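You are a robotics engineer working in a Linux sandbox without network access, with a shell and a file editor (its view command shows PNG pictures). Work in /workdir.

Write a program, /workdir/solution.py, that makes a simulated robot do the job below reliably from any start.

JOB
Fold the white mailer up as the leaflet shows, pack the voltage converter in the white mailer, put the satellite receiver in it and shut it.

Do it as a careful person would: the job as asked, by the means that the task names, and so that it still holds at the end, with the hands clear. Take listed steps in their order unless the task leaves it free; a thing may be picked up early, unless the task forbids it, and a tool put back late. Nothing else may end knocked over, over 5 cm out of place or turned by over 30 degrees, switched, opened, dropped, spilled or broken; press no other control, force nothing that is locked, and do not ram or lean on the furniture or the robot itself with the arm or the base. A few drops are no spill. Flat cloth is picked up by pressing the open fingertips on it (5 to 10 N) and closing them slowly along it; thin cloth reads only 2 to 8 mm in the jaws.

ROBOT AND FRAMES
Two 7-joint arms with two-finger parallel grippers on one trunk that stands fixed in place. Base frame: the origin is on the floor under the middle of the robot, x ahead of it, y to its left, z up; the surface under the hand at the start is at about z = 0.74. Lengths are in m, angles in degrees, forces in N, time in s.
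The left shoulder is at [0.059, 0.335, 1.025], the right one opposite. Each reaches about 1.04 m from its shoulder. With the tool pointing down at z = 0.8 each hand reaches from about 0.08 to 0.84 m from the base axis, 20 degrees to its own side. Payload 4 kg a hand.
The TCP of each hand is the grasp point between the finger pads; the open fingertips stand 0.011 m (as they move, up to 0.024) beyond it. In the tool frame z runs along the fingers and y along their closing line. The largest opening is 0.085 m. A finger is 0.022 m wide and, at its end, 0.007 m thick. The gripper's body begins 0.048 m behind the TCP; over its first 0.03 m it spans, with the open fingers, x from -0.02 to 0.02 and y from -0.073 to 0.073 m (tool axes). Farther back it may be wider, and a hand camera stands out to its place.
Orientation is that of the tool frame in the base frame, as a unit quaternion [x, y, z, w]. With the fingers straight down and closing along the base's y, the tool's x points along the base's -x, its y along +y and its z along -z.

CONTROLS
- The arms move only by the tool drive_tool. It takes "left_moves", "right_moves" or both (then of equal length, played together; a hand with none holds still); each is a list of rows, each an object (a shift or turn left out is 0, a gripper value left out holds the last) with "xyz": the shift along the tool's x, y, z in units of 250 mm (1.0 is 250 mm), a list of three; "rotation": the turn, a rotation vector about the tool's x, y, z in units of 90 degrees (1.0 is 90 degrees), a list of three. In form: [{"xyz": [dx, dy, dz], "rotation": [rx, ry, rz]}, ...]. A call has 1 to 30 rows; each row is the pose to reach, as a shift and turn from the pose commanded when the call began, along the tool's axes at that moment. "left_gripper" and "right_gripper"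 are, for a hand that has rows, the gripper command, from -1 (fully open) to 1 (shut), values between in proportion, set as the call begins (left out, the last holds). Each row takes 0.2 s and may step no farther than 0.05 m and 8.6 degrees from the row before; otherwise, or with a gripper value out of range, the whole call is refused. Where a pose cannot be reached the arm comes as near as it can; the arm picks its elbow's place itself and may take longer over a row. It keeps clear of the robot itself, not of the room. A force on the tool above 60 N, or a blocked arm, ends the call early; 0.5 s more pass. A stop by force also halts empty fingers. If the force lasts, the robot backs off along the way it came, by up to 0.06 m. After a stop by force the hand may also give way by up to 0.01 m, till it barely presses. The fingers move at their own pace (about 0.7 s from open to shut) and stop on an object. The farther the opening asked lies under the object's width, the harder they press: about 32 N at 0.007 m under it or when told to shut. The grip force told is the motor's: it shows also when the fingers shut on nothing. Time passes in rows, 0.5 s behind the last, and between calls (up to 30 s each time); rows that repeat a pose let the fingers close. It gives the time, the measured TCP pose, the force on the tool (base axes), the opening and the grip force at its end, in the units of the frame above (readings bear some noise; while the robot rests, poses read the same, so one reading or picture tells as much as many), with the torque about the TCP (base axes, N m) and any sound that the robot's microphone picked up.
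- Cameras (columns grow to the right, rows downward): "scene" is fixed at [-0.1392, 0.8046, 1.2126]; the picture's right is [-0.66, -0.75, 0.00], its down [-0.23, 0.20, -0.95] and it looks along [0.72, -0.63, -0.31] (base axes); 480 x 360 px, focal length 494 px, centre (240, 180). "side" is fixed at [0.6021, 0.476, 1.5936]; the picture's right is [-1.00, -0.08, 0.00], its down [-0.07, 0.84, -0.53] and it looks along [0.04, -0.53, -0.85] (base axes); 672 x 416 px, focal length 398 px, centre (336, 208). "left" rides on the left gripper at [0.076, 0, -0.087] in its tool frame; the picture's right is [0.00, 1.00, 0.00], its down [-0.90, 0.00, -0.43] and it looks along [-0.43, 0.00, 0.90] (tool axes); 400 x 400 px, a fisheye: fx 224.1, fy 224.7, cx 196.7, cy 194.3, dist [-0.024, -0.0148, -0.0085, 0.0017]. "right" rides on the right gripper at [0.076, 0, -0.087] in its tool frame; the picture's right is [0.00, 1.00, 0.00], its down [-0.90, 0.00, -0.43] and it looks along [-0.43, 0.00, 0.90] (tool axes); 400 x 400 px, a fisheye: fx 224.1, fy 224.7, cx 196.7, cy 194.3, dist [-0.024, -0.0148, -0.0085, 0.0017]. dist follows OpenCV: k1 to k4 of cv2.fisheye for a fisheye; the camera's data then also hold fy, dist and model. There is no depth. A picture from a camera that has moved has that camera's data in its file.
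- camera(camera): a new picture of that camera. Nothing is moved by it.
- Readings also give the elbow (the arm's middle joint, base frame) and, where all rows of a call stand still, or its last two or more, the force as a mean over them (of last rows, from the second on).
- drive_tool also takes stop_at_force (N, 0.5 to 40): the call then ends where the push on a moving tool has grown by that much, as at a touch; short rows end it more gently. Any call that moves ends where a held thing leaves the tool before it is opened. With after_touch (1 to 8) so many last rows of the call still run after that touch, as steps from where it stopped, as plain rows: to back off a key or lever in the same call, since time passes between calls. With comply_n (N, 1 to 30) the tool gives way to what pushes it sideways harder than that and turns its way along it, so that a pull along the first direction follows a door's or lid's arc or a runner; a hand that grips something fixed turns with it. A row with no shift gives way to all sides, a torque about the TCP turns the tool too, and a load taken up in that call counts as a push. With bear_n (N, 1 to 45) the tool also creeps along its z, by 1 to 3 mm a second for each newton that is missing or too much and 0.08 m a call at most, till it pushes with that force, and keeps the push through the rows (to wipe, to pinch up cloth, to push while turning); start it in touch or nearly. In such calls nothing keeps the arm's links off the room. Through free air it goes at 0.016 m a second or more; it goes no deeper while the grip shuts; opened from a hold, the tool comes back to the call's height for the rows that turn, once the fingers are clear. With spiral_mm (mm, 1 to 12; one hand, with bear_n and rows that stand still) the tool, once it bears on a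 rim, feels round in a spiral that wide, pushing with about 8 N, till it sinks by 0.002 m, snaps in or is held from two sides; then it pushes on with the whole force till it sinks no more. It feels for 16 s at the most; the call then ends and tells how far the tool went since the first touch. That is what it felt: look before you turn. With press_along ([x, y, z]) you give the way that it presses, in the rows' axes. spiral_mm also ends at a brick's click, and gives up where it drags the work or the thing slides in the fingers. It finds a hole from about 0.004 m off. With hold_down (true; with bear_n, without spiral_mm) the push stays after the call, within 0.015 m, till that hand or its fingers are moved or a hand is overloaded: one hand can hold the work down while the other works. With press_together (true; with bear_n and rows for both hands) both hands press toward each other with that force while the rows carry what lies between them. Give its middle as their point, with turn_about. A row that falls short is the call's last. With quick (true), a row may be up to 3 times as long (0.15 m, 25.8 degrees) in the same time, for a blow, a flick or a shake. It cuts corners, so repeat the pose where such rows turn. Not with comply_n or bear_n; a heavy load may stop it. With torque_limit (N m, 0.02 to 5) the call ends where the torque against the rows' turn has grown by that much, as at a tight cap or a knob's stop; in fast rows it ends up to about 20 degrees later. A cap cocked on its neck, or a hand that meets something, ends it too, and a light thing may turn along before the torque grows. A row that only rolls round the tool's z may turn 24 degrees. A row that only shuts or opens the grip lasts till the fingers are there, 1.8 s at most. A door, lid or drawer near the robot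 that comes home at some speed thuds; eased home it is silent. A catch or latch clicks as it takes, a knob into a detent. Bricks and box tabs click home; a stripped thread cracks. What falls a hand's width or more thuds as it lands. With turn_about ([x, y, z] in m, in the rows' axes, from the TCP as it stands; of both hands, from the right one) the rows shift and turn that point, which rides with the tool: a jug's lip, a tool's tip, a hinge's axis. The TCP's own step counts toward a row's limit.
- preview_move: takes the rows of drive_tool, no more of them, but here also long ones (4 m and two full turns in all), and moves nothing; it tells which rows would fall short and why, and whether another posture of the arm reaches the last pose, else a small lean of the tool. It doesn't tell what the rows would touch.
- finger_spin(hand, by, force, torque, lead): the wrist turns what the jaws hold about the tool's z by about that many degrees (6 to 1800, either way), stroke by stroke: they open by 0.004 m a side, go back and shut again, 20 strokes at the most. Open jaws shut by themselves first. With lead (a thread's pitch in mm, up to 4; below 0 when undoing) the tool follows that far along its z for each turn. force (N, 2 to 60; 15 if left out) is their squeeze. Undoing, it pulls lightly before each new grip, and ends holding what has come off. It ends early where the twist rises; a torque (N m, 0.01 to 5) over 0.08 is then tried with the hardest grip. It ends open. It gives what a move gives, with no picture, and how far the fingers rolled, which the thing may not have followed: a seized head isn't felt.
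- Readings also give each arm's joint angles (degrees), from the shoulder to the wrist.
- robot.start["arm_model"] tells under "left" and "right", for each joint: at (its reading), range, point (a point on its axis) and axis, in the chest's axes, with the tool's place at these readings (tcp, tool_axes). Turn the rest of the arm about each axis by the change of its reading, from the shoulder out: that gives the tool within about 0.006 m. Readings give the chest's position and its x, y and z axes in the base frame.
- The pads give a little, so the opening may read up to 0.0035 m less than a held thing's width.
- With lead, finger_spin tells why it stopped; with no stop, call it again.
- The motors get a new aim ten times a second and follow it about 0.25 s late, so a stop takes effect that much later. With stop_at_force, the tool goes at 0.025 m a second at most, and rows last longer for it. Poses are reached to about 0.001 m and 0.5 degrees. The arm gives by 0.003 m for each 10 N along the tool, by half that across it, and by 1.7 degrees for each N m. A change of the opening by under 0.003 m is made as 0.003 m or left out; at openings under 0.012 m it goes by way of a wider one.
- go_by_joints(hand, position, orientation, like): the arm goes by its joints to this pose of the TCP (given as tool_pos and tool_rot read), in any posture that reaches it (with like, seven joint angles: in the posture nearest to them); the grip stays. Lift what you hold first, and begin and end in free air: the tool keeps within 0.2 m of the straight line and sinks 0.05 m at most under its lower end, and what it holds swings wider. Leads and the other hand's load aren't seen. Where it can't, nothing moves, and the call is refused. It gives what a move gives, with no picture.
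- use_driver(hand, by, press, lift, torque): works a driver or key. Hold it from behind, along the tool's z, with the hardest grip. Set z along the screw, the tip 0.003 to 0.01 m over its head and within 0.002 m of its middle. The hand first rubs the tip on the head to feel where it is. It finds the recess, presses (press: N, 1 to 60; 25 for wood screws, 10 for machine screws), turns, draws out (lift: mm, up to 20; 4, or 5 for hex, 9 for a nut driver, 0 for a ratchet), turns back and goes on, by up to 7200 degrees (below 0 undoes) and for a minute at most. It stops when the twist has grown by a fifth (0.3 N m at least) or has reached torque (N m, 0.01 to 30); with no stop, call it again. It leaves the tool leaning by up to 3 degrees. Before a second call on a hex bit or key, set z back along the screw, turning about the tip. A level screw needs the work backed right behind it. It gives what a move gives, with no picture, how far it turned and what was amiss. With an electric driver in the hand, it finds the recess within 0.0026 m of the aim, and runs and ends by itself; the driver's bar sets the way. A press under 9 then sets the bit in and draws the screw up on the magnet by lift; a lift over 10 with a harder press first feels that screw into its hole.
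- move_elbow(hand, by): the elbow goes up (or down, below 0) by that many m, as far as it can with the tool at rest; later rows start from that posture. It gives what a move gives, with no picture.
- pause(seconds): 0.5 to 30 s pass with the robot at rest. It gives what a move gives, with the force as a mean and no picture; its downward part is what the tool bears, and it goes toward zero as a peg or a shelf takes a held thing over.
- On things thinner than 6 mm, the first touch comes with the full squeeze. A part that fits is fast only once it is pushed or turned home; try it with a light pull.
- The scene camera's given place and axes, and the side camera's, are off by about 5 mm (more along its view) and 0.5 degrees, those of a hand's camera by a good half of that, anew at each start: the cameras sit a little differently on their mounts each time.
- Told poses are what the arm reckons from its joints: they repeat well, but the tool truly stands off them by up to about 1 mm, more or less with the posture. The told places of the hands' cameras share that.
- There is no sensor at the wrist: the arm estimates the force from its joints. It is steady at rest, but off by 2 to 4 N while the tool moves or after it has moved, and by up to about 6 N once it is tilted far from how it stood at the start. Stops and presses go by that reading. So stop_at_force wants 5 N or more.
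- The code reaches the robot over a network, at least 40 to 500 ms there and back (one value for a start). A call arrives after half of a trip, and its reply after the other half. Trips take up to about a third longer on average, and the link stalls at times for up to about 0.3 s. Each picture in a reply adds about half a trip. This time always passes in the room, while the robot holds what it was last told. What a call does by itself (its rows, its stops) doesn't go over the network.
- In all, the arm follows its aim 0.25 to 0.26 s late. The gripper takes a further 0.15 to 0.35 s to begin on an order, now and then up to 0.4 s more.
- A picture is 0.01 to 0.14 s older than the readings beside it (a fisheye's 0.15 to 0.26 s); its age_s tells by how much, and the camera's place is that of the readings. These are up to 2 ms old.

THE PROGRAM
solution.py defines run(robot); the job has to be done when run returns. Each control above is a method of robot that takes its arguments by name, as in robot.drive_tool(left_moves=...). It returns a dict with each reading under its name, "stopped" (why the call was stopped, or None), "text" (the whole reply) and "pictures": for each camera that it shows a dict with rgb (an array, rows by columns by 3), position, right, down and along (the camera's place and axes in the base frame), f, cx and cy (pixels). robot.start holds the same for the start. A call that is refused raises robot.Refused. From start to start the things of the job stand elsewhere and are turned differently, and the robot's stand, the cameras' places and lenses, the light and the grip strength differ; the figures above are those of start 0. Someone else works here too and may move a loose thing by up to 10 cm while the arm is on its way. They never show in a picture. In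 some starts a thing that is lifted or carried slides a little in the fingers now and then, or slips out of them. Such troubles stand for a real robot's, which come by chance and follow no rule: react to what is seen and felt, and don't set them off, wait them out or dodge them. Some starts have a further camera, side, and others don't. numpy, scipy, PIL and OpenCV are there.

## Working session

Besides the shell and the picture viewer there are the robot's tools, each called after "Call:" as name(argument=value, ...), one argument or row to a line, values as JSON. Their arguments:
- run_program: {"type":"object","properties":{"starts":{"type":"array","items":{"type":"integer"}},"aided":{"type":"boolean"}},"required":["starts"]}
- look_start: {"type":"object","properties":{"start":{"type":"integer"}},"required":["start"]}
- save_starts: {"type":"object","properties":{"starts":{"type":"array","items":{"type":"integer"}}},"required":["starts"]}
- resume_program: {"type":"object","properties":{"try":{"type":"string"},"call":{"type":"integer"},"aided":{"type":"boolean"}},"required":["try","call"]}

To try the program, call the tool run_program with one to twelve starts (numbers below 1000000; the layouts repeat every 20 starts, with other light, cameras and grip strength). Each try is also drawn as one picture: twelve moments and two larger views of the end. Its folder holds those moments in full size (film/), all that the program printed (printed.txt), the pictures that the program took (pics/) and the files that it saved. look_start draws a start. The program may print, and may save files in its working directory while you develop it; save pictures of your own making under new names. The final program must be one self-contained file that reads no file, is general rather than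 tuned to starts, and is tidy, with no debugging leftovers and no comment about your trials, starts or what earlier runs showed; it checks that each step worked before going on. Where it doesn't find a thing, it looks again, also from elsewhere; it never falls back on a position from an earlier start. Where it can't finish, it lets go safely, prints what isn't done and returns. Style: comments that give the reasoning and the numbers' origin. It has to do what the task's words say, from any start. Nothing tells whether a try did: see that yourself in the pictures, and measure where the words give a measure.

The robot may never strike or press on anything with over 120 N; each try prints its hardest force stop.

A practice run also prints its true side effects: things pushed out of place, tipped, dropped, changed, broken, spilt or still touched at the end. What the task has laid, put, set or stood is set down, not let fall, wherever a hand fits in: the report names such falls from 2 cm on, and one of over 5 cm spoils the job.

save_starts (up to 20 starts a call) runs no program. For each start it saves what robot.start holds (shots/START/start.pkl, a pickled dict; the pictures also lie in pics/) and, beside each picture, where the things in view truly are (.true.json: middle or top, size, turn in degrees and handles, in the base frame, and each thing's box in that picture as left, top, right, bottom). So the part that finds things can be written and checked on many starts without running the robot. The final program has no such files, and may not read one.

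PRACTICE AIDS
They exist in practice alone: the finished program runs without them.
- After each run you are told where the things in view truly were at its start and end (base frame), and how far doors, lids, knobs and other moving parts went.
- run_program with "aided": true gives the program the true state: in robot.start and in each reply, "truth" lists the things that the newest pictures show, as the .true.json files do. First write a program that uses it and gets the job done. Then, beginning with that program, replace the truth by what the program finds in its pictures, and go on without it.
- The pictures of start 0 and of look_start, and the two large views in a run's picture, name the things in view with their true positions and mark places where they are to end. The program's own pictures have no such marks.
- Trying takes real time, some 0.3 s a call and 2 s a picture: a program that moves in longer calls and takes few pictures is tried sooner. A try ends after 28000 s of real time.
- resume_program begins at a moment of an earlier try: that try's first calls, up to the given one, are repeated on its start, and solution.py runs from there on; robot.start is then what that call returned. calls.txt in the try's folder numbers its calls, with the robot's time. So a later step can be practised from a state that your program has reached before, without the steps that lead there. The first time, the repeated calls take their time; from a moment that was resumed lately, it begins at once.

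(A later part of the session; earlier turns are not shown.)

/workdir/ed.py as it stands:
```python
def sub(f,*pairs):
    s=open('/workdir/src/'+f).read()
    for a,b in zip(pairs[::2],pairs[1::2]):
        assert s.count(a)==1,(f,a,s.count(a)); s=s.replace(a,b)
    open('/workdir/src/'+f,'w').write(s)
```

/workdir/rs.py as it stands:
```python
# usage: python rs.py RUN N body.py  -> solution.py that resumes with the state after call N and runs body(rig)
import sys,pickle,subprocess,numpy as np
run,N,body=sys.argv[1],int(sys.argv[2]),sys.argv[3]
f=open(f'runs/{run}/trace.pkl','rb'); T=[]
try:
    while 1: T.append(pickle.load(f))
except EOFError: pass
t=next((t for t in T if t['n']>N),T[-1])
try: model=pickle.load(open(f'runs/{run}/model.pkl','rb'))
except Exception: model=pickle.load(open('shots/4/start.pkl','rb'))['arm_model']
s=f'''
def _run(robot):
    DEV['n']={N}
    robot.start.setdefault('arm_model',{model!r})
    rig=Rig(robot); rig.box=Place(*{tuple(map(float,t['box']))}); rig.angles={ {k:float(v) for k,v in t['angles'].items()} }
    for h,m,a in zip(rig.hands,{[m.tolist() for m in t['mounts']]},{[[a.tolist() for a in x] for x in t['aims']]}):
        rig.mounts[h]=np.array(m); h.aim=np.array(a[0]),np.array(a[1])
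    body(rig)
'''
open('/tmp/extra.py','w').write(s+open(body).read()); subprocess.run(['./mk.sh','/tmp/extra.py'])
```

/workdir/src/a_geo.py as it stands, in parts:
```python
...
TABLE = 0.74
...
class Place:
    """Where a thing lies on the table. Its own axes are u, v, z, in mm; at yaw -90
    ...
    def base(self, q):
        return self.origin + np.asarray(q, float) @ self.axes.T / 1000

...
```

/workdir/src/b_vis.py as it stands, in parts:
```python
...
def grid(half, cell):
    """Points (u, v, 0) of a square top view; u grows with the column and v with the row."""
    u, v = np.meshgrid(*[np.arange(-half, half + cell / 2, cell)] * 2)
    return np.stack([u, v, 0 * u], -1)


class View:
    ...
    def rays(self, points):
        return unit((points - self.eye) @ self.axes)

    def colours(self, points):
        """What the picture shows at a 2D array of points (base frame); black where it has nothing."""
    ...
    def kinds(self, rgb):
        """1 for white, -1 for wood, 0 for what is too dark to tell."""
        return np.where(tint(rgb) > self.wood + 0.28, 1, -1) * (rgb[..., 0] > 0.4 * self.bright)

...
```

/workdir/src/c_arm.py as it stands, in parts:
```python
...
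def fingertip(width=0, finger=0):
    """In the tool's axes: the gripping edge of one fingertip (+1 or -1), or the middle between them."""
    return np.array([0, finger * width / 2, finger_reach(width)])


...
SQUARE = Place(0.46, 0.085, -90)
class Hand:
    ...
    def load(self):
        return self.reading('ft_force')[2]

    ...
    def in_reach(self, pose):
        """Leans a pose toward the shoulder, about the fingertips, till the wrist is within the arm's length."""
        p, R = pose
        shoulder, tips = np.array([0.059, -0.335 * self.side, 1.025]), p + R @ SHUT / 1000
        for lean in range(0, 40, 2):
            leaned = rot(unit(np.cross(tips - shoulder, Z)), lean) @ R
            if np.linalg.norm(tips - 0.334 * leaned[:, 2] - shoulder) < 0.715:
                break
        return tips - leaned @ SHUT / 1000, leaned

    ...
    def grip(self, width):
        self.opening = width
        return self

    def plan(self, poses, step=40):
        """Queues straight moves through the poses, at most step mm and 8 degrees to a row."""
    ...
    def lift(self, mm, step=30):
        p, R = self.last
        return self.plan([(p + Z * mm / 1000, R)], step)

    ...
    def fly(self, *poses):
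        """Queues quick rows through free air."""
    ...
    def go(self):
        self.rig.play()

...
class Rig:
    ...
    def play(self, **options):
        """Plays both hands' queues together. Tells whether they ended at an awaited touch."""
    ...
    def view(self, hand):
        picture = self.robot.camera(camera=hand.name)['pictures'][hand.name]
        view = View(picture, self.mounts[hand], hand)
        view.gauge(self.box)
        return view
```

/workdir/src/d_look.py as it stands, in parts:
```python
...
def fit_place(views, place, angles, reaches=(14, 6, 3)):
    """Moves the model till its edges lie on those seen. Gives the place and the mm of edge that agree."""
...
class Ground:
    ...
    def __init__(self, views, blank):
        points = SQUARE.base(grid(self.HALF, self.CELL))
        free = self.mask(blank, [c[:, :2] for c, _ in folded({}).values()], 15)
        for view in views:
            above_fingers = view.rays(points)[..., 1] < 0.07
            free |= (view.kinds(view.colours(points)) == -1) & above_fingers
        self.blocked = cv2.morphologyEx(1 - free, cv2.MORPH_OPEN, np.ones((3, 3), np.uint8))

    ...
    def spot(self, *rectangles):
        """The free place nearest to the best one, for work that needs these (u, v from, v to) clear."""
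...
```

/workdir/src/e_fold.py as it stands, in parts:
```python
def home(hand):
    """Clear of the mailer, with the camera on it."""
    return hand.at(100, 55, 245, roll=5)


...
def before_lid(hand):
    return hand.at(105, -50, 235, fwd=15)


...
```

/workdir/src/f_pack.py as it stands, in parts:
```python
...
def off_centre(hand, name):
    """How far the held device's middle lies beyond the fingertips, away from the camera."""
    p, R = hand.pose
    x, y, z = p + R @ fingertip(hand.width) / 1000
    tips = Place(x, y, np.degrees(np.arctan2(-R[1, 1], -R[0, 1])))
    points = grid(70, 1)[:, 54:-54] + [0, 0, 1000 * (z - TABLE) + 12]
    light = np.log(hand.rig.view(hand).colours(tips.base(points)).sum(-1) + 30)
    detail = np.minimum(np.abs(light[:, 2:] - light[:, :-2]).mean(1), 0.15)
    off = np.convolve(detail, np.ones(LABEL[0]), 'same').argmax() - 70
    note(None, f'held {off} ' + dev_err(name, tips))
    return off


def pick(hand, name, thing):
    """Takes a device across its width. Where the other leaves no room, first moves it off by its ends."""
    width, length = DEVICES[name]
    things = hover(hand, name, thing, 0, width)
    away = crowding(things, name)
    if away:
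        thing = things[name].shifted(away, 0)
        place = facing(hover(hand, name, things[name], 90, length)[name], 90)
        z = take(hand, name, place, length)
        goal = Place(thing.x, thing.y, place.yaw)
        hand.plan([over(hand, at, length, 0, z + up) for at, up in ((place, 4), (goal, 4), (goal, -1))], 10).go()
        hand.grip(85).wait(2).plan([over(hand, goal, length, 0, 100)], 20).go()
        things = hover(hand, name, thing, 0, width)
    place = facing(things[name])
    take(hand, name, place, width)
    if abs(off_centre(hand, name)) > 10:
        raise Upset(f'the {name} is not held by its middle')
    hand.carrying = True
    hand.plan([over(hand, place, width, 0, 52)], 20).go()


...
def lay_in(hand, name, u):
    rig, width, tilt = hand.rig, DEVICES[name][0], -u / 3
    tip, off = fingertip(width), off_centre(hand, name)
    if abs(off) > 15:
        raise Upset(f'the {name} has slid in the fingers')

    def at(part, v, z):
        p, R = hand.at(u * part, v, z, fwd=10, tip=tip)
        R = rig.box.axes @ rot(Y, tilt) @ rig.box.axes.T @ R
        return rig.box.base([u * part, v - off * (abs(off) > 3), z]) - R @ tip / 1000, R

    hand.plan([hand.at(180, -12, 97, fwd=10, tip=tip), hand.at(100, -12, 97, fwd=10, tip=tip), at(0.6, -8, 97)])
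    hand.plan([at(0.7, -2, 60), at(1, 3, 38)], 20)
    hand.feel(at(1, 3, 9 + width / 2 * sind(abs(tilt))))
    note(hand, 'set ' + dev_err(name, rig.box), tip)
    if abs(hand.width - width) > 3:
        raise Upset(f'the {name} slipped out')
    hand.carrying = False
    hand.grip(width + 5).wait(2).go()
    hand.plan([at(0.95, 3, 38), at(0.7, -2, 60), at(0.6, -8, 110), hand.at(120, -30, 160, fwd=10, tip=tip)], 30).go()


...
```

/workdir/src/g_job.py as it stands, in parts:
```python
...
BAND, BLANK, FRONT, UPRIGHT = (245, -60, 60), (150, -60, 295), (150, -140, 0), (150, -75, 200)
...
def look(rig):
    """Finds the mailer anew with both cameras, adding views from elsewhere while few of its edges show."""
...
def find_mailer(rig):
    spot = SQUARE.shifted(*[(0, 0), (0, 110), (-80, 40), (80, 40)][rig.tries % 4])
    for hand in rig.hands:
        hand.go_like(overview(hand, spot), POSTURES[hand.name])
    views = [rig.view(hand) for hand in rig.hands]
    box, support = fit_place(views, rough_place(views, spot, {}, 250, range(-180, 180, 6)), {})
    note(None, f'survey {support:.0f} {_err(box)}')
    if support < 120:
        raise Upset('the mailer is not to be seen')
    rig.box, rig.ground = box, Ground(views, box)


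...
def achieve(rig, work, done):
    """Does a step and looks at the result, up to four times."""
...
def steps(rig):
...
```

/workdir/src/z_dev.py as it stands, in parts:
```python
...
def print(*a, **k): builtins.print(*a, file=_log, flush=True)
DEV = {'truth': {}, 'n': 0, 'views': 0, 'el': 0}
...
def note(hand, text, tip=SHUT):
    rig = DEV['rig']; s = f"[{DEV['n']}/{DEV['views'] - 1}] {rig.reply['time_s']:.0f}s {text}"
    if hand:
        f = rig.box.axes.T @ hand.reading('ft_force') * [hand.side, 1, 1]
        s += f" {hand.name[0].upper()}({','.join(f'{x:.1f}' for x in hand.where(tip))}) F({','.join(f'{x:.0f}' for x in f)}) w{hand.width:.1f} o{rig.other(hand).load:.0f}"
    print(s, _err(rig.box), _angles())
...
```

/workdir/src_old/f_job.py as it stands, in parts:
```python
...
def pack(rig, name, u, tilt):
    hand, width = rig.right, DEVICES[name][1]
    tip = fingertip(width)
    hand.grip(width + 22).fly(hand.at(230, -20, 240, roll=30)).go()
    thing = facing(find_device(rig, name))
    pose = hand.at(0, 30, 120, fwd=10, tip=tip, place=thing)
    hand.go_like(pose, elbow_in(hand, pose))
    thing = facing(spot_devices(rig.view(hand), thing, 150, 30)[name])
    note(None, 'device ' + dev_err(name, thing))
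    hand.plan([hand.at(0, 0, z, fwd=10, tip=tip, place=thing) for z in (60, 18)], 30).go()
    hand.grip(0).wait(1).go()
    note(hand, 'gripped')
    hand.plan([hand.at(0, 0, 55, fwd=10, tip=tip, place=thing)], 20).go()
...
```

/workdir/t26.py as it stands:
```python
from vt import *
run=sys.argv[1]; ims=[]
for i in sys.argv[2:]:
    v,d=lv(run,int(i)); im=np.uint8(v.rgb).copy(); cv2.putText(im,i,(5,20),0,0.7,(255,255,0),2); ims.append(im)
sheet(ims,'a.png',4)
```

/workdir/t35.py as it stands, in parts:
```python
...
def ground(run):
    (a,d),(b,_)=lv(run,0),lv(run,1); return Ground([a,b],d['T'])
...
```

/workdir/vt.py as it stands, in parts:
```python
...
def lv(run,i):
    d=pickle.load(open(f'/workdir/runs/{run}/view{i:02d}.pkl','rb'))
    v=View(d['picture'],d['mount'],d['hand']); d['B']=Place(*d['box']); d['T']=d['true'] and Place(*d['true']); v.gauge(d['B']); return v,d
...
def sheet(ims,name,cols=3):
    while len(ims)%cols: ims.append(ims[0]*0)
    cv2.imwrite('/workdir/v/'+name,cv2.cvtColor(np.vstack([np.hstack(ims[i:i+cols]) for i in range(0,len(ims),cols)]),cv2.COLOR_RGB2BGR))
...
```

```bash
cd /workdir; python - <<'E'
import pickle,numpy as np
def T(run):
    f=open(f'runs/{run}/trace.pkl','rb'); T=[]
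    try:
        while 1: T.append(pickle.load(f))
    except EOFError: pass
    return T
for run,a,b in (('076_start53',184,193),('076_start58',200,210),('076_start58',226,236)):
    for t in T(run):
        if a<=t['n']<=b: print(run,t['n'],t['control'],np.round(t['q'][1]),np.round(t['args'].get('like',[])),np.round(t['aims'][1][0],3))
E
cat ikm.py | head -60; python t26.py 076_start40 44 46; cp v/a.png v/b.png;  python t26.py 076_start49 42 51; cp v/a.png v/c.png; python t26.py 076_start71 40; python -c "
import cv2,numpy as np
a=[cv2.imread('v/'+n+'.png') for n in 'bca']
cv2.imwrite('v/a.png',np.hstack([a[0][:,400:800],a[1][:,:800],a[2][:,:400]]))"
```

```text
076_start53 184 drive_tool [ 21.  15.   4.  97.  -2.  68. 133.] [] [ 0.513 -0.071  1.009]
076_start53 185 go_by_joints [ 12.  22.   2.  79.  -1.  79. 140.] [ 33.  35.  30. 100. -12.  45. 147.] [ 0.438 -0.201  1.004]
076_start53 187 drive_tool [ 13.  22.   2.  79.  -1.  79. 140.] [] [ 0.52  -0.24   1.044]
076_start53 188 go_by_joints [  1.   9.  -1. 136.  15.  30. 122.] [ 14.  35.  30. 100. -12.  45. 153.] [ 0.52  -0.24   1.044]
076_start53 190 drive_tool [-20.  29. -36. 144.  79.  25.  49.] [] [ 0.346 -0.359  0.88 ]
076_start53 191 drive_tool [-32.  46. -60. 145.  90.  48.  35.] [] [ 0.326 -0.337  0.796]
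076_start53 192 drive_tool [ -69.   25. -100.  130.   43.   60.   83.] [] [ 0.33  -0.338  0.779]
076_start58 200 go_by_joints [ 12.  22.   2.  79.  -0.  79. 140.] [ 33.  35.  30. 100. -12.  45. 147.] [ 0.442 -0.202  1.004]
076_start58 202 drive_tool [ 12.  22.   2.  79.  -1.  79. 140.] [] [ 0.52  -0.24   1.044]
076_start58 203 go_by_joints [ 12.  18.  10. 122.   4.  48.  36.] [ 19.  35.  30. 100. -12.  45.  51.] [ 0.52  -0.24   1.044]
076_start58 205 drive_tool [ 13.  32.   8. 123.   2.  34.  33.] [] [ 0.353 -0.341  0.88 ]
076_start58 206 drive_tool [ 12.  36.   8. 124.   2.  29.  33.] [] [ 0.374 -0.322  0.796]
076_start58 207 drive_tool [ 13.  34.   8. 123.   2.  31.  32.] [] [ 0.374 -0.322  0.768]
076_start58 208 drive_tool [ 13.  34.   8. 123.   2.  31.  32.] [] [ 0.374 -0.322  0.778]
076_start58 210 drive_tool [ 13.  29.   9. 122.   3.  37.  32.] [] [ 0.374 -0.322  0.778]
076_start58 227 drive_tool [ 12.  22.   2.  79.  -0.  79. 139.] [] [ 0.52  -0.24   1.044]
076_start58 228 go_by_joints [ 20.  13.   2. 129.   4.  47.  19.] [ 40.  35.  30. 100. -12.  45.  30.] [ 0.52  -0.24   1.044]
076_start58 230 drive_tool [ 22.  29.   2. 130.   5.  32.  16.] [] [ 0.291 -0.271  0.881]
076_start58 231 drive_tool [ 22.  33.   2. 131.   5.  26.  15.] [] [ 0.314 -0.251  0.797]
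076_start58 232 drive_tool [ 22.  32.   2. 130.   5.  27.  15.] [] [ 0.313 -0.251  0.77 ]
076_start58 233 drive_tool [ 22.  32.   2. 131.   5.  27.  15.] [] [ 0.314 -0.251  0.779]
076_start58 235 drive_tool [ 22.  26.   2. 129.   5.  34.  16.] [] [ 0.314 -0.251  0.779]
076_start58 236 drive_tool [  2.  34. -32. 119.  48.  30. 110.] [] [ 0.314 -0.251  0.813]
import numpy as np, builtins
src=open('lib.py').read().replace("_log=open('log.txt','w')","_log=None")
exec(src); print=builtins.print
class Sim:
    def __init__(s,h,q,gain=0.0,pw=3,W=None):
        s.h=h; s.a=Arm(MODEL,h); s.q=np.array(q,float); s.gain=gain; s.pw=pw; s.W=np.ones(7) if W is None else np.array(W,float)
    def step(s,p,R):
        a=s.a; mid=a.rng.mean(1); half=(a.rng[:,1]-a.rng[:,0])/2
        for k in range(3):
            p0,R0,pts,axs=a.fk(s.q)
            e=np.r_[p-p0,0.3*Rot.from_matrix(R@R0.T).as_rotvec()]
            J=np.r_[np.cross(axs,p0-pts).T,0.3*axs.T]
            Ji=(s.W[:,None]*J.T)@np.linalg.inv(J@(s.W[:,None]*J.T)+1e-6*np.eye(6))
            g=-s.gain*((s.q-mid)/half)**s.pw*(k==0)
            s.q=s.q+np.degrees(Ji@e+(np.eye(7)-Ji@J)@g)
    def go(s,pose):
        p0,R0,_,_=s.a.fk(s.q)
        class A: cmd={s.h:(p0,R0)}
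        sw,tw=swing_twist(A,s.h,pose)
        n=int(np.ceil(max(np.linalg.norm(pose[0]-p0)/0.02,np.hypot(np.degrees(np.linalg.norm(sw)),tw)/5)+1e-6))
        for k in range(1,n+1): s.step(p0+(pose[0]-p0)*k/n,Rot.from_rotvec(sw*k/n).as_matrix()@R0@rot([0,0,1],tw*k/n))
        return s.q
    def elbow(s): return s.a.fk(s.q)[2][3]
if __name__=='__main__':
    P=(([0.06,0.03,0.0],tool('front',35)),([0.13,0.07,0.02],tool('front',45)),([0.05,0.03,0.02],tool('front',45,18)),([0.13,-0.07,0.02],tool('front',15)),([0.18,0,0.0],tool('front',3)),([0.09,0,0.06],tool('front',30)),([0.09,0,0.0],tool('front',0)))
    D={('right',0.37):[[-35,23,-58,93,20,75,154],[-8,49,-49,119,22,9,134],[-19,54,-56,119,26,11,140],[-3,46,-39,135,23,-27,146],[13,26,-34,128,10,20,128],[16,31,-25,117,19,34,127],[-10,34,-51,121,4,19,144],[30,38,-24,104,21,43,115]],
       ('left',0.37):[[-17,13,-8,91,2,76,158],[-37,49,-53,126,7,18,170],[-57,65,-67,115,21,36,170],[-46,54,-55,139,43,-8,153],[-39,29,-62,139,29,24,135],[-26,32,-48,128,38,34,131],[-50,43,-72,127,23,30,148],[-3,33,-41,122,36,38,116]],
       ('right',0.5):[[-24,13,-18,91,4,76,155],[-8,56,-45,95,6,27,157],[-18,60,-53,94,11,30,161],[-15,57,-51,112,33,-2,146],[2,37,-38,108,17,33,135],[7,43,-30,95,24,47,134],[-11,46,-50,98,11,35,148],[22,48,-26,82,22,55,127]],
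       ('left',0.5):[[-45,18,-47,90,13,78,146],[-34,60,-59,100,23,36,158],[-47,75,-74,89,30,52,163],[-47,73,-74,115,62,22,138],[-39,51,-72,117,49,47,123],[-30,53,-63,104,53,58,127],[-42,61,-78,103,41,50,137],[-15,53,-60,99,53,61,116]]}
    for (h,x),Q in D.items():
        B=Box(x,0.08,-90); B.o[2]+=0.06
        for i,(q,R) in enumerate(P):
            S=Sim(h,Q[i]); r=S.go(mp(B,h,q,R,(0,0,0.024)))
            print(h,x,np.round(r-Q[i+1]).astype(int).tolist(),np.round(Sim(h,Q[i+1]).elbow(),3))
```

View /workdir/v/a.png

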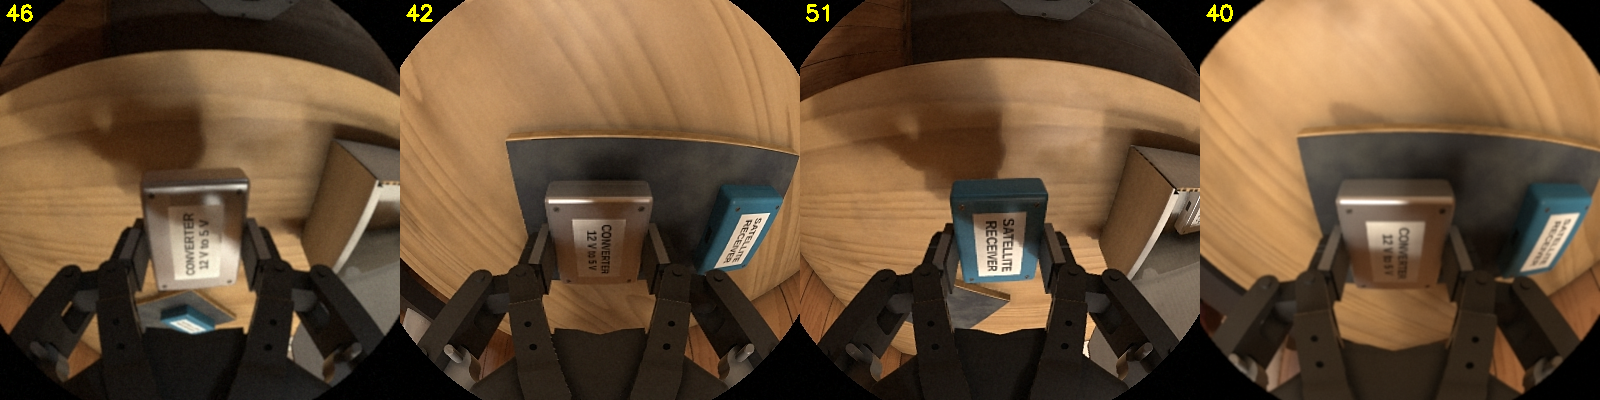

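```bash
cd /workdir; cat > t34.py <<'E'
from vt import *
import re
R=[]
for run in sorted(glob.glob('runs/076_start*'))+['runs/073_start46']:
    name=None
    for l in open(run+'/log.txt'):
        if '== pack the' in l: name=' '.join(l.split('== pack the ')[1].split()[:2])
        if 's held' in l:
            i=int(re.match(r'\[\d+/(\d+)\]',l).group(1)); v,d=lv(run[5:],i); t=d['truth'][name]; c=t['centre']
            ax=v.axes[:,0]; P=Place(c[0],c[1],np.degrees(np.arctan2(-ax[1],-ax[0]))); top=1000*(c[2]-TABLE)+9
            light=np.log(v.colours(P.base(grid(70,1)[:,54:-54]+[0,0,top])).sum(-1)+30)
            out=[]
            for prof,n in ((np.minimum(np.abs(light[:,2:]-light[:,:-2]).mean(1),0.15),51),
                (np.abs(light-cv2.GaussianBlur(light,(7,1),1.5)).mean(1),51),
                (np.abs(light-cv2.GaussianBlur(light,(7,1),1.5))[:,7:-7].mean(1),45),
                (np.sqrt(np.abs(light-cv2.GaussianBlur(light,(7,1),1.5))[:,7:-7].mean(1)),45)):
                out.append(np.convolve(prof,np.ones(n),'same').argmax()-70)
            R.append(out+[t['tilt']])
print(np.array(R).T)
E
python t34.py; grep -h ELBOW runs/076*/log.txt | cut -c1-60 | sort -t, -k2 | tail -8; grep -B3 -A2 'ELBOW.*-0.4' runs/076_start59/log.txt | cut -c1-140
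```

```text
[[ 0 -9  0 -1 -4 -1 -1 -1 -1 -1 -1 -1  0 -1  1 -1  1  0  1  0  1  0  0  0
   0  1  1  1  1  0  0  1  0 -6  0  0  0  0  1  0  0]
 [ 0 -2  0 -1 -1  0  0  0 -1  0 -1 -1  1 -1  1 -1  1  0  1  0  0  0  0  0
   0  1  1  1  1  0  0  1  0 -2  0  0  0  0  0  0  1]
 [ 1 -1  0  0 -1  0  0  1  0 -1  0 -1  2 -3  2 -1  1 -1  1  0  1  0  1  0
   0  1 -1  0  0  0  0  1  0 -1 -2  1 -2 -1 -1  0 -1]
 [ 1 -1  0  0 -1  0  0  1  0 -1  0 -1  2 -3  2 -1  1 -1  1  0  1  0  1  0
   0  1 -1  0  0  0  0  1  0 -1 -2  1 -2 -1 -1  0 -1]
 [ 0  9  0  2  0  0  0  4  0  0  0  0  0  0  0  1  0  0  0  0  0  0  0  0
   0  0  0  0  0  0  1  0  0  0  1  0  0  0  0  0  0]]
  ELBOW [15] [0.33, -0.3889, 1.3421]
  ELBOW [90] [0.347, -0.3909, 1.327]
  ELBOW [93] [0.3969, -0.3921, 1.2689]
  ELBOW [83] [0.3978, -0.394, 1.2679]
  ELBOW [190] [0.2461, -0.4039, 1.395]
  ELBOW [17] [0.3069, -0.4171, 1.3539]
  ELBOW [46] [0.3502, -0.4279, 1.314]
  ELBOW [191] [0.307, -0.4971, 1.3219]
  ELBOW [15] [0.33, -0.3889, 1.3421]
[16/5] 36s drag L(133.7,11.5,4.7) F(2,1,5) w0.0 o4 d=(1.0,-1.9,0.0) 
[16/5] 36s drag R(131.8,10.1,4.6) F(-1,2,4) w0.0 o6 d=(1.0,-1.9,0.0) 
  ELBOW [17] [0.3069, -0.4171, 1.3539]
[20/7] 41s look 388 d=(1.2,-1.8,0.0) before d=(0.9,-3.1,-1.5) 
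[21/7] 43s goal 0.490 -0.035 d=(1.2,-1.8,0.0) 
--
[44/16] 88s look 728 d=(-0.0,-0.9,0.1) before d=(1.2,3.2,1.2) FW=69
[45/16] 91s judge {'front': 69} 166 d=(-0.0,-0.9,0.1) 
[45/16] 91s == raise the back wall d=(-0.0,-0.9,0.1) 
  ELBOW [46] [0.3502, -0.4279, 1.314]
[47/16] 96s drag L(132.7,10.5,4.7) F(3,1,5) w0.0 o4 d=(-0.1,-0.9,0.1) 
[47/16] 96s drag R(133.3,11.6,4.6) F(1,-0,4) w0.0 o5 d=(-0.1,-0.9,0.1) 
```

```bash
cd /workdir; python - <<'E'
from ed import sub
sub('f_pack.py',"    detail = np.minimum(np.abs(light[:, 2:] - light[:, :-2]).mean(1), 0.15)\n","    detail = np.abs(light - cv2.GaussianBlur(light, (7, 1), 1.5)).mean(1)\n")
E
cat > t37.py <<'E'
from t35 import *
ims=[]
for run in sys.argv[1:]:
    G=ground(run); (a,d),(b,_)=lv(run,0),lv(run,1)
    pts=SQUARE.base(grid(450,2.25))[:400,:400]
    top=np.uint8(np.maximum(a.colours(pts),b.colours(pts)))
    m=cv2.resize(G.blocked,(400,400),interpolation=cv2.INTER_NEAREST)
    t2=top.copy(); t2[m>0]=t2[m>0]//2+np.uint8([100,0,0])
    ims+=[np.uint8(a.rgb),np.uint8(b.rgb),top[::-1].copy(),t2[::-1].copy()]
    print(run,[(round(p.x,3),round(p.y,3)) for p in (G.spot(BAND,BLANK,FRONT),G.spot(BAND,BLANK),G.spot(BAND,UPRIGHT),G.spot(UPRIGHT))])
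sheet(ims,'a.png',4)
E
python t37.py 076_start59 076_start40; grep -h "goal" runs/076*/log.txt | awk '{print $4,$5}' | sort | uniq -c
```

```text
076_start59 [(np.float64(0.49), np.float64(-0.035)), (np.float64(0.48), np.float64(0.085)), (np.float64(0.495), np.float64(0.085)), (np.float64(0.495), np.float64(0.085))]
076_start40 [(np.float64(0.575), np.float64(0.085)), (np.float64(0.495), np.float64(0.085)), (np.float64(0.51), np.float64(0.085)), (np.float64(0.51), np.float64(0.085))]
      2 0.400 0.070
      1 0.405 0.060
      1 0.420 0.055
      2 0.430 0.085
      1 0.430 0.090
      2 0.435 0.015
      2 0.435 0.040
      5 0.460 0.085
      1 0.470 0.085
      1 0.475 0.085
      1 0.480 0.085
      2 0.490 -0.035
      3 0.495 0.085
      2 0.520 0.035
      2 0.535 0.115
      3 0.575 0.085
```

View /workdir/v/a.png

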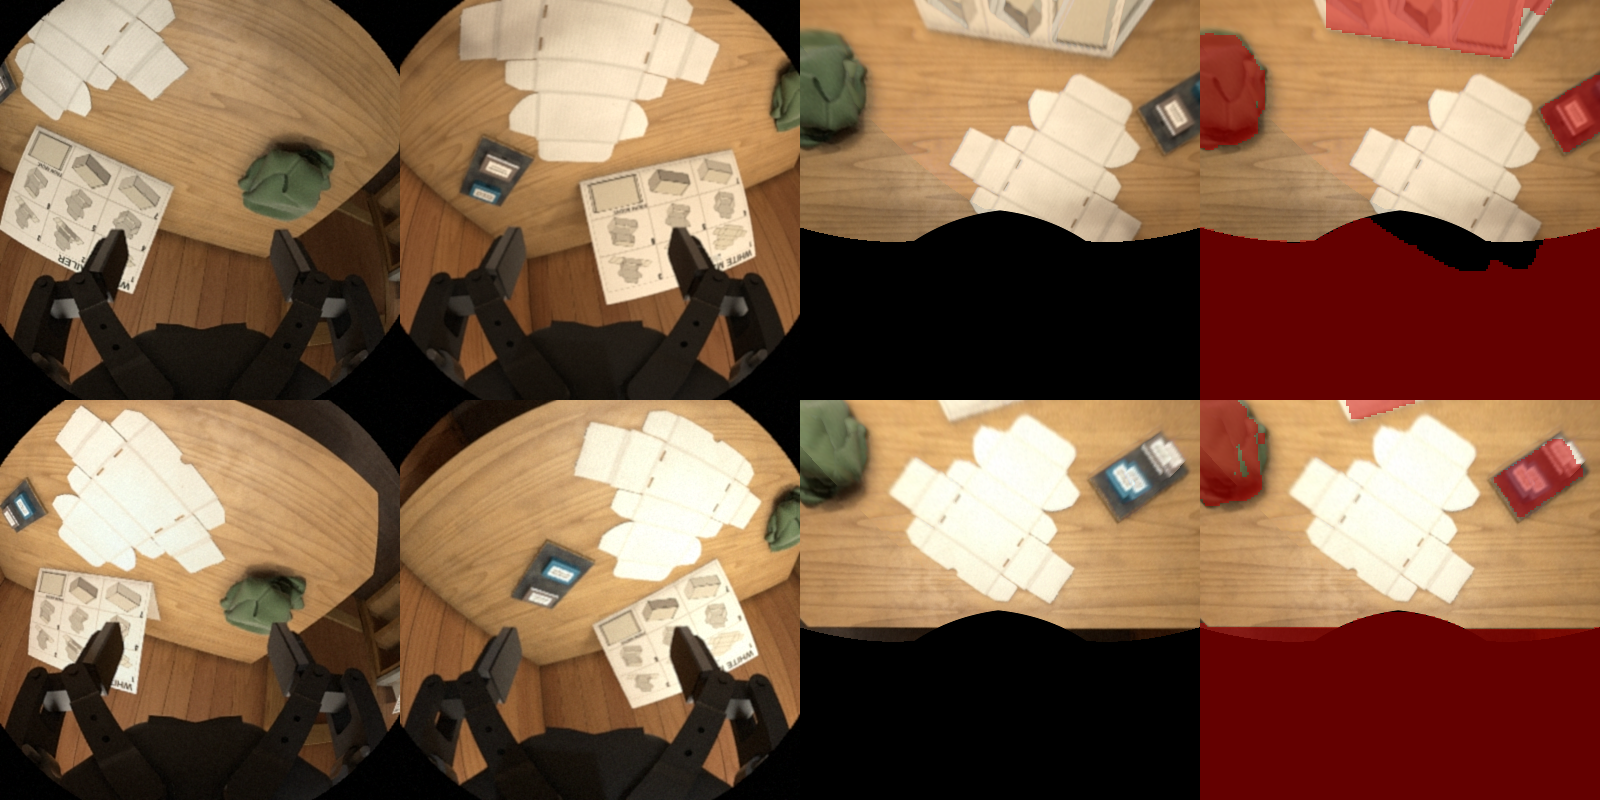

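```bash
cd /workdir; cat > t37.py <<'E'
from t35 import *
ims=[]
for run in sorted(glob.glob('runs/076*'))+sorted(glob.glob('runs/071_start4[1457]'))+['runs/071_start50','runs/071_start56','runs/070_start43','runs/070_start52','runs/070_start54','runs/070_start55']:
    run=run[5:]
    (a,d),(b,_)=lv(run,2),lv(run,3)
    pts=SQUARE.base(grid(450,3))[20:200,:300]
    top=np.uint8(np.maximum(a.colours(pts),b.colours(pts)))
    free=0
    for v in (a,b):
        rgb=v.colours(pts); free|=(v.kinds(rgb)==-1)&(rgb[...,0]>0.7*v.bright)&(v.rays(pts)[...,1]<0.07)
    t2=top.copy(); t2[free>0]=t2[free>0]//2+np.uint8([0,100,0])
    t2=t2[::-1].copy(); cv2.putText(t2,run[4:],(5,15),0,0.5,(255,255,0),1); ims.append(t2)
sheet(ims,'a.png',5)
E
python t37.py
```

```text
(no output)
```

View /workdir/v/a.png

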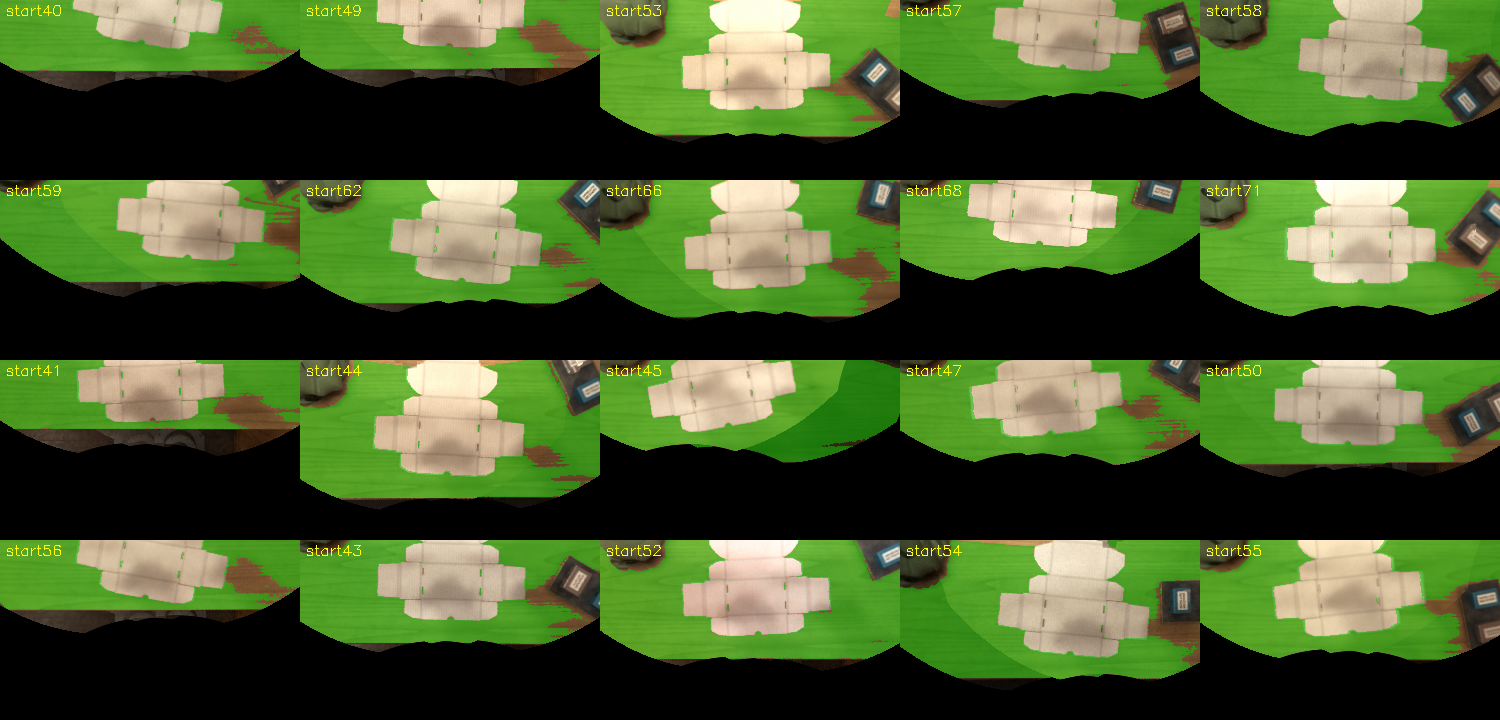

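```bash
cd /workdir; python - <<'E'
from ed import sub
sub('c_arm.py',
'''        """Leans a pose toward the shoulder, about the fingertips, till the wrist is within the arm's length."""''',
'''        """Leans a pose about the fingertips till the arm is neither stretched nor doubled up."""''',
"for lean in range(0, 40, 2):","for lean in sorted(range(-30, 40, 2), key=abs):",
"            if np.linalg.norm(tips - 0.334","            if 0.31 < np.linalg.norm(tips - 0.334")
sub('d_look.py',"""            above_fingers = view.rays(points)[..., 1] < 0.07
            free |= (view.kinds(view.colours(points)) == -1) & above_fingers
""","""            rgb, above_fingers = view.colours(points), view.rays(points)[..., 1] < 0.07
            free |= (view.kinds(rgb) == -1) & (rgb[..., 0] > 0.6 * view.bright) & above_fingers
""")
sub('g_job.py',"""    views = [rig.view(hand) for hand in rig.hands]
    box, support = fit_place(views, rough_place""","""    views = [rig.view(hand) for hand in rig.hands]
    for hand in rig.hands:
        hand.fly(hand.at(150, 10, 290, roll=5, place=spot))
    rig.play()
    views += [rig.view(hand) for hand in rig.hands]
    box, support = fit_place(views, rough_place""")
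sub('f_pack.py',"if abs(off_centre(hand, name)) > 10:","if abs(off_centre(hand, name)) > 6:",
"""    tip, off = fingertip(width), off_centre(hand, name)
    if abs(off) > 15:
""","""    tip = fingertip(width)
    if abs(off_centre(hand, name)) > 11:
""","v - off * (abs(off) > 3), z]","v, z]")
E
cat > /tmp/b.py <<'E'
def body(rig):
    class G: spot=lambda *a: Place(rig_x,0.085,-90)
    rig_x=rig.box.x
    rig.ground=G()
    look(rig)
    for hand in rig.hands:
        def tell(s):
            note(hand,s); print('     ',{''.join(w[0] for w in t['name'].split()[2:]).upper():t['now'] for t in DEV['truth'].values() if t['n']==DEV['n'] and any(k in t['name'] for k in('wall top','inner')) and 'now' in t})
        hand.grip(0).fly(before_lid(hand),hand.at(88,0,110,fwd=10),hand.at(88,0,80,fwd=10)).go()
        tell('above')
        hand.plan([hand.at(88,0,66,fwd=10)],5).go()
        for z in (60,55,50,46):
            hand.plan([hand.at(88,0,z,fwd=10)],2).go(); tell('press')
        hand.lift(20,4).lift(30).go(); tell('up')
        hand.fly(before_lid(hand),home(hand)).go(); tell('home')
    look(rig)
    S=list(steps(rig))
    for s in S[9:11]:
        note(None,'== '+s[0]); achieve(rig,*s[1:])
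    tell('end')
E
python rs.py 076_start53 183 /tmp/b.py
```

```text
(no output)
```

Call:
resume_program(
  try="076_start53",
  call=183,
  aided=true,
)

```text
start 53: the program ran to its end; ended at 515 s after 91 calls; force stops 0; side effects: none; picture: runs/077_start53/film.png
truly, at the start (base frame, m): white mailer middle [0.373, 0.066, 0.741], turned -85.0 degrees; voltage converter middle [0.327, -0.341, 0.761], turned -43.0 degrees; white mailer inside top [0.377, 0.067, 0.743], turned -85.0 degrees; satellite receiver middle [0.392, -0.272, 0.761], turned -43.0 degrees; white mailer lid middle [0.54, 0.08, 0.741], turned to -0.0 degrees (shut 90.0, open 0.0); white mailer left lid wing middle [0.532, 0.184, 0.741], turned to 0.0 degrees (shut 90.0, open 0.0); white mailer back wall middle [0.458, 0.073, 0.741], turned to -0.0 degrees (shut 90.0, open 0.0); white mailer tuck flap middle [0.619, 0.086, 0.741], turned to -0.0 degrees (shut 90.0, open 0.0); white mailer left back ear middle [0.447, 0.186, 0.741], turned to 0.0 degrees (shut 90.0, open 0.0); white mailer right lid wing middle [0.549, -0.024, 0.741], turned to 0.0 degrees (shut 90.0, open 0.0); small work board middle [0.359, -0.306, 0.746], turned -43.0 degrees; white mailer right back ear middle [0.465, -0.04, 0.741], turned to 0.0 degrees (shut 90.0, open 0.0); white mailer left outer wall middle [0.363, 0.19, 0.741], turned to -0.0 degrees (shut 90.0, open 0.0); white mailer left wall top middle [0.361, 0.224, 0.741], turned to 0.0 degrees (shut 90.0, open 0.0); white mailer right outer wall middle [0.383, -0.057, 0.741], turned to -0.0 degrees (shut 90.0, open 0.0); mailer leaflet middle [0.787, -0.064, 0.873], turned -98.0 degrees
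truly, at the end (base frame, m): white mailer middle [0.457, 0.03, 0.741], turned -90.0 degrees; voltage converter middle [0.459, 0.067, 0.752], turned 0.0 degrees; white mailer inside top [0.461, 0.03, 0.743], turned -90.0 degrees; satellite receiver middle [0.463, -0.009, 0.752], turned -1.0 degrees; white mailer tuck flap middle [0.512, 0.03, 0.934], turned to -0.0 degrees (shut 90.0, open 0.0); white mailer right lid wing middle [0.511, -0.074, 0.855], turned to 1.3 degrees (shut 90.0, open 0.0); white mailer left lid wing middle [0.511, 0.134, 0.855], turned to 0.0 degrees (shut 90.0, open 0.0); white mailer lid middle [0.511, 0.03, 0.855], turned to -0.8 degrees (shut 90.0, open 0.0); white mailer right wall top middle [0.457, -0.06, 0.802], turned to 92.9 degrees (shut 90.0, open 0.0); white mailer left wall top middle [0.457, 0.12, 0.802], turned to 93.1 degrees (shut 90.0, open 0.0); white mailer right back ear middle [0.487, -0.06, 0.771], turned to 89.5 degrees (shut 90.0, open 0.0); white mailer left back ear middle [0.487, 0.12, 0.771], turned to 89.5 degrees (shut 90.0, open 0.0); white mailer right outer wall middle [0.457, -0.064, 0.772], turned to 89.6 degrees (shut 90.0, open 0.0); white mailer right inner wall middle [0.457, -0.057, 0.772], turned to 86.4 degrees (shut 90.0, open 0.0); white mailer left outer wall middle [0.457, 0.123, 0.772], turned to 89.6 degrees (shut 90.0, open 0.0); white mailer left inner wall middle [0.457, 0.116, 0.772], turned to 86.3 degrees (shut 90.0, open 0.0)
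truly, parts that move: white mailer lid turns from 90 (shut) to 0 (open) degrees: -0 at the start, -0.9 to 14.9 on the way, -0.8 at the end; white mailer left lid wing turns from 90 (shut) to 0 (open) degrees: 0 at the start, 0 to 0 on the way, 0 at the end; white mailer back wall turns from 90 (shut) to 0 (open) degrees: -0 at the start, -0 to 94.7 on the way, 90.2 at the end; white mailer tuck flap turns from 90 (shut) to 0 (open) degrees: -0 at the start, -0 to -0 on the way, -0 at the end; white mailer left back ear turns from 90 (shut) to 0 (open) degrees: 0 at the start, -2.1 to 168.6 on the way, 89.5 at the end; white mailer right lid wing turns from 90 (shut) to 0 (open) degrees: 0 at the start, 0 to 9 on the way, 1.3 at the end; white mailer right back ear turns from 90 (shut) to 0 (open) degrees: 0 at the start, -1.1 to 166.8 on the way, 89.5 at the end; white mailer left outer wall turns from 90 (shut) to 0 (open) degrees: -0 at the start, -0 to 90.4 on the way, 89.6 at the end
```

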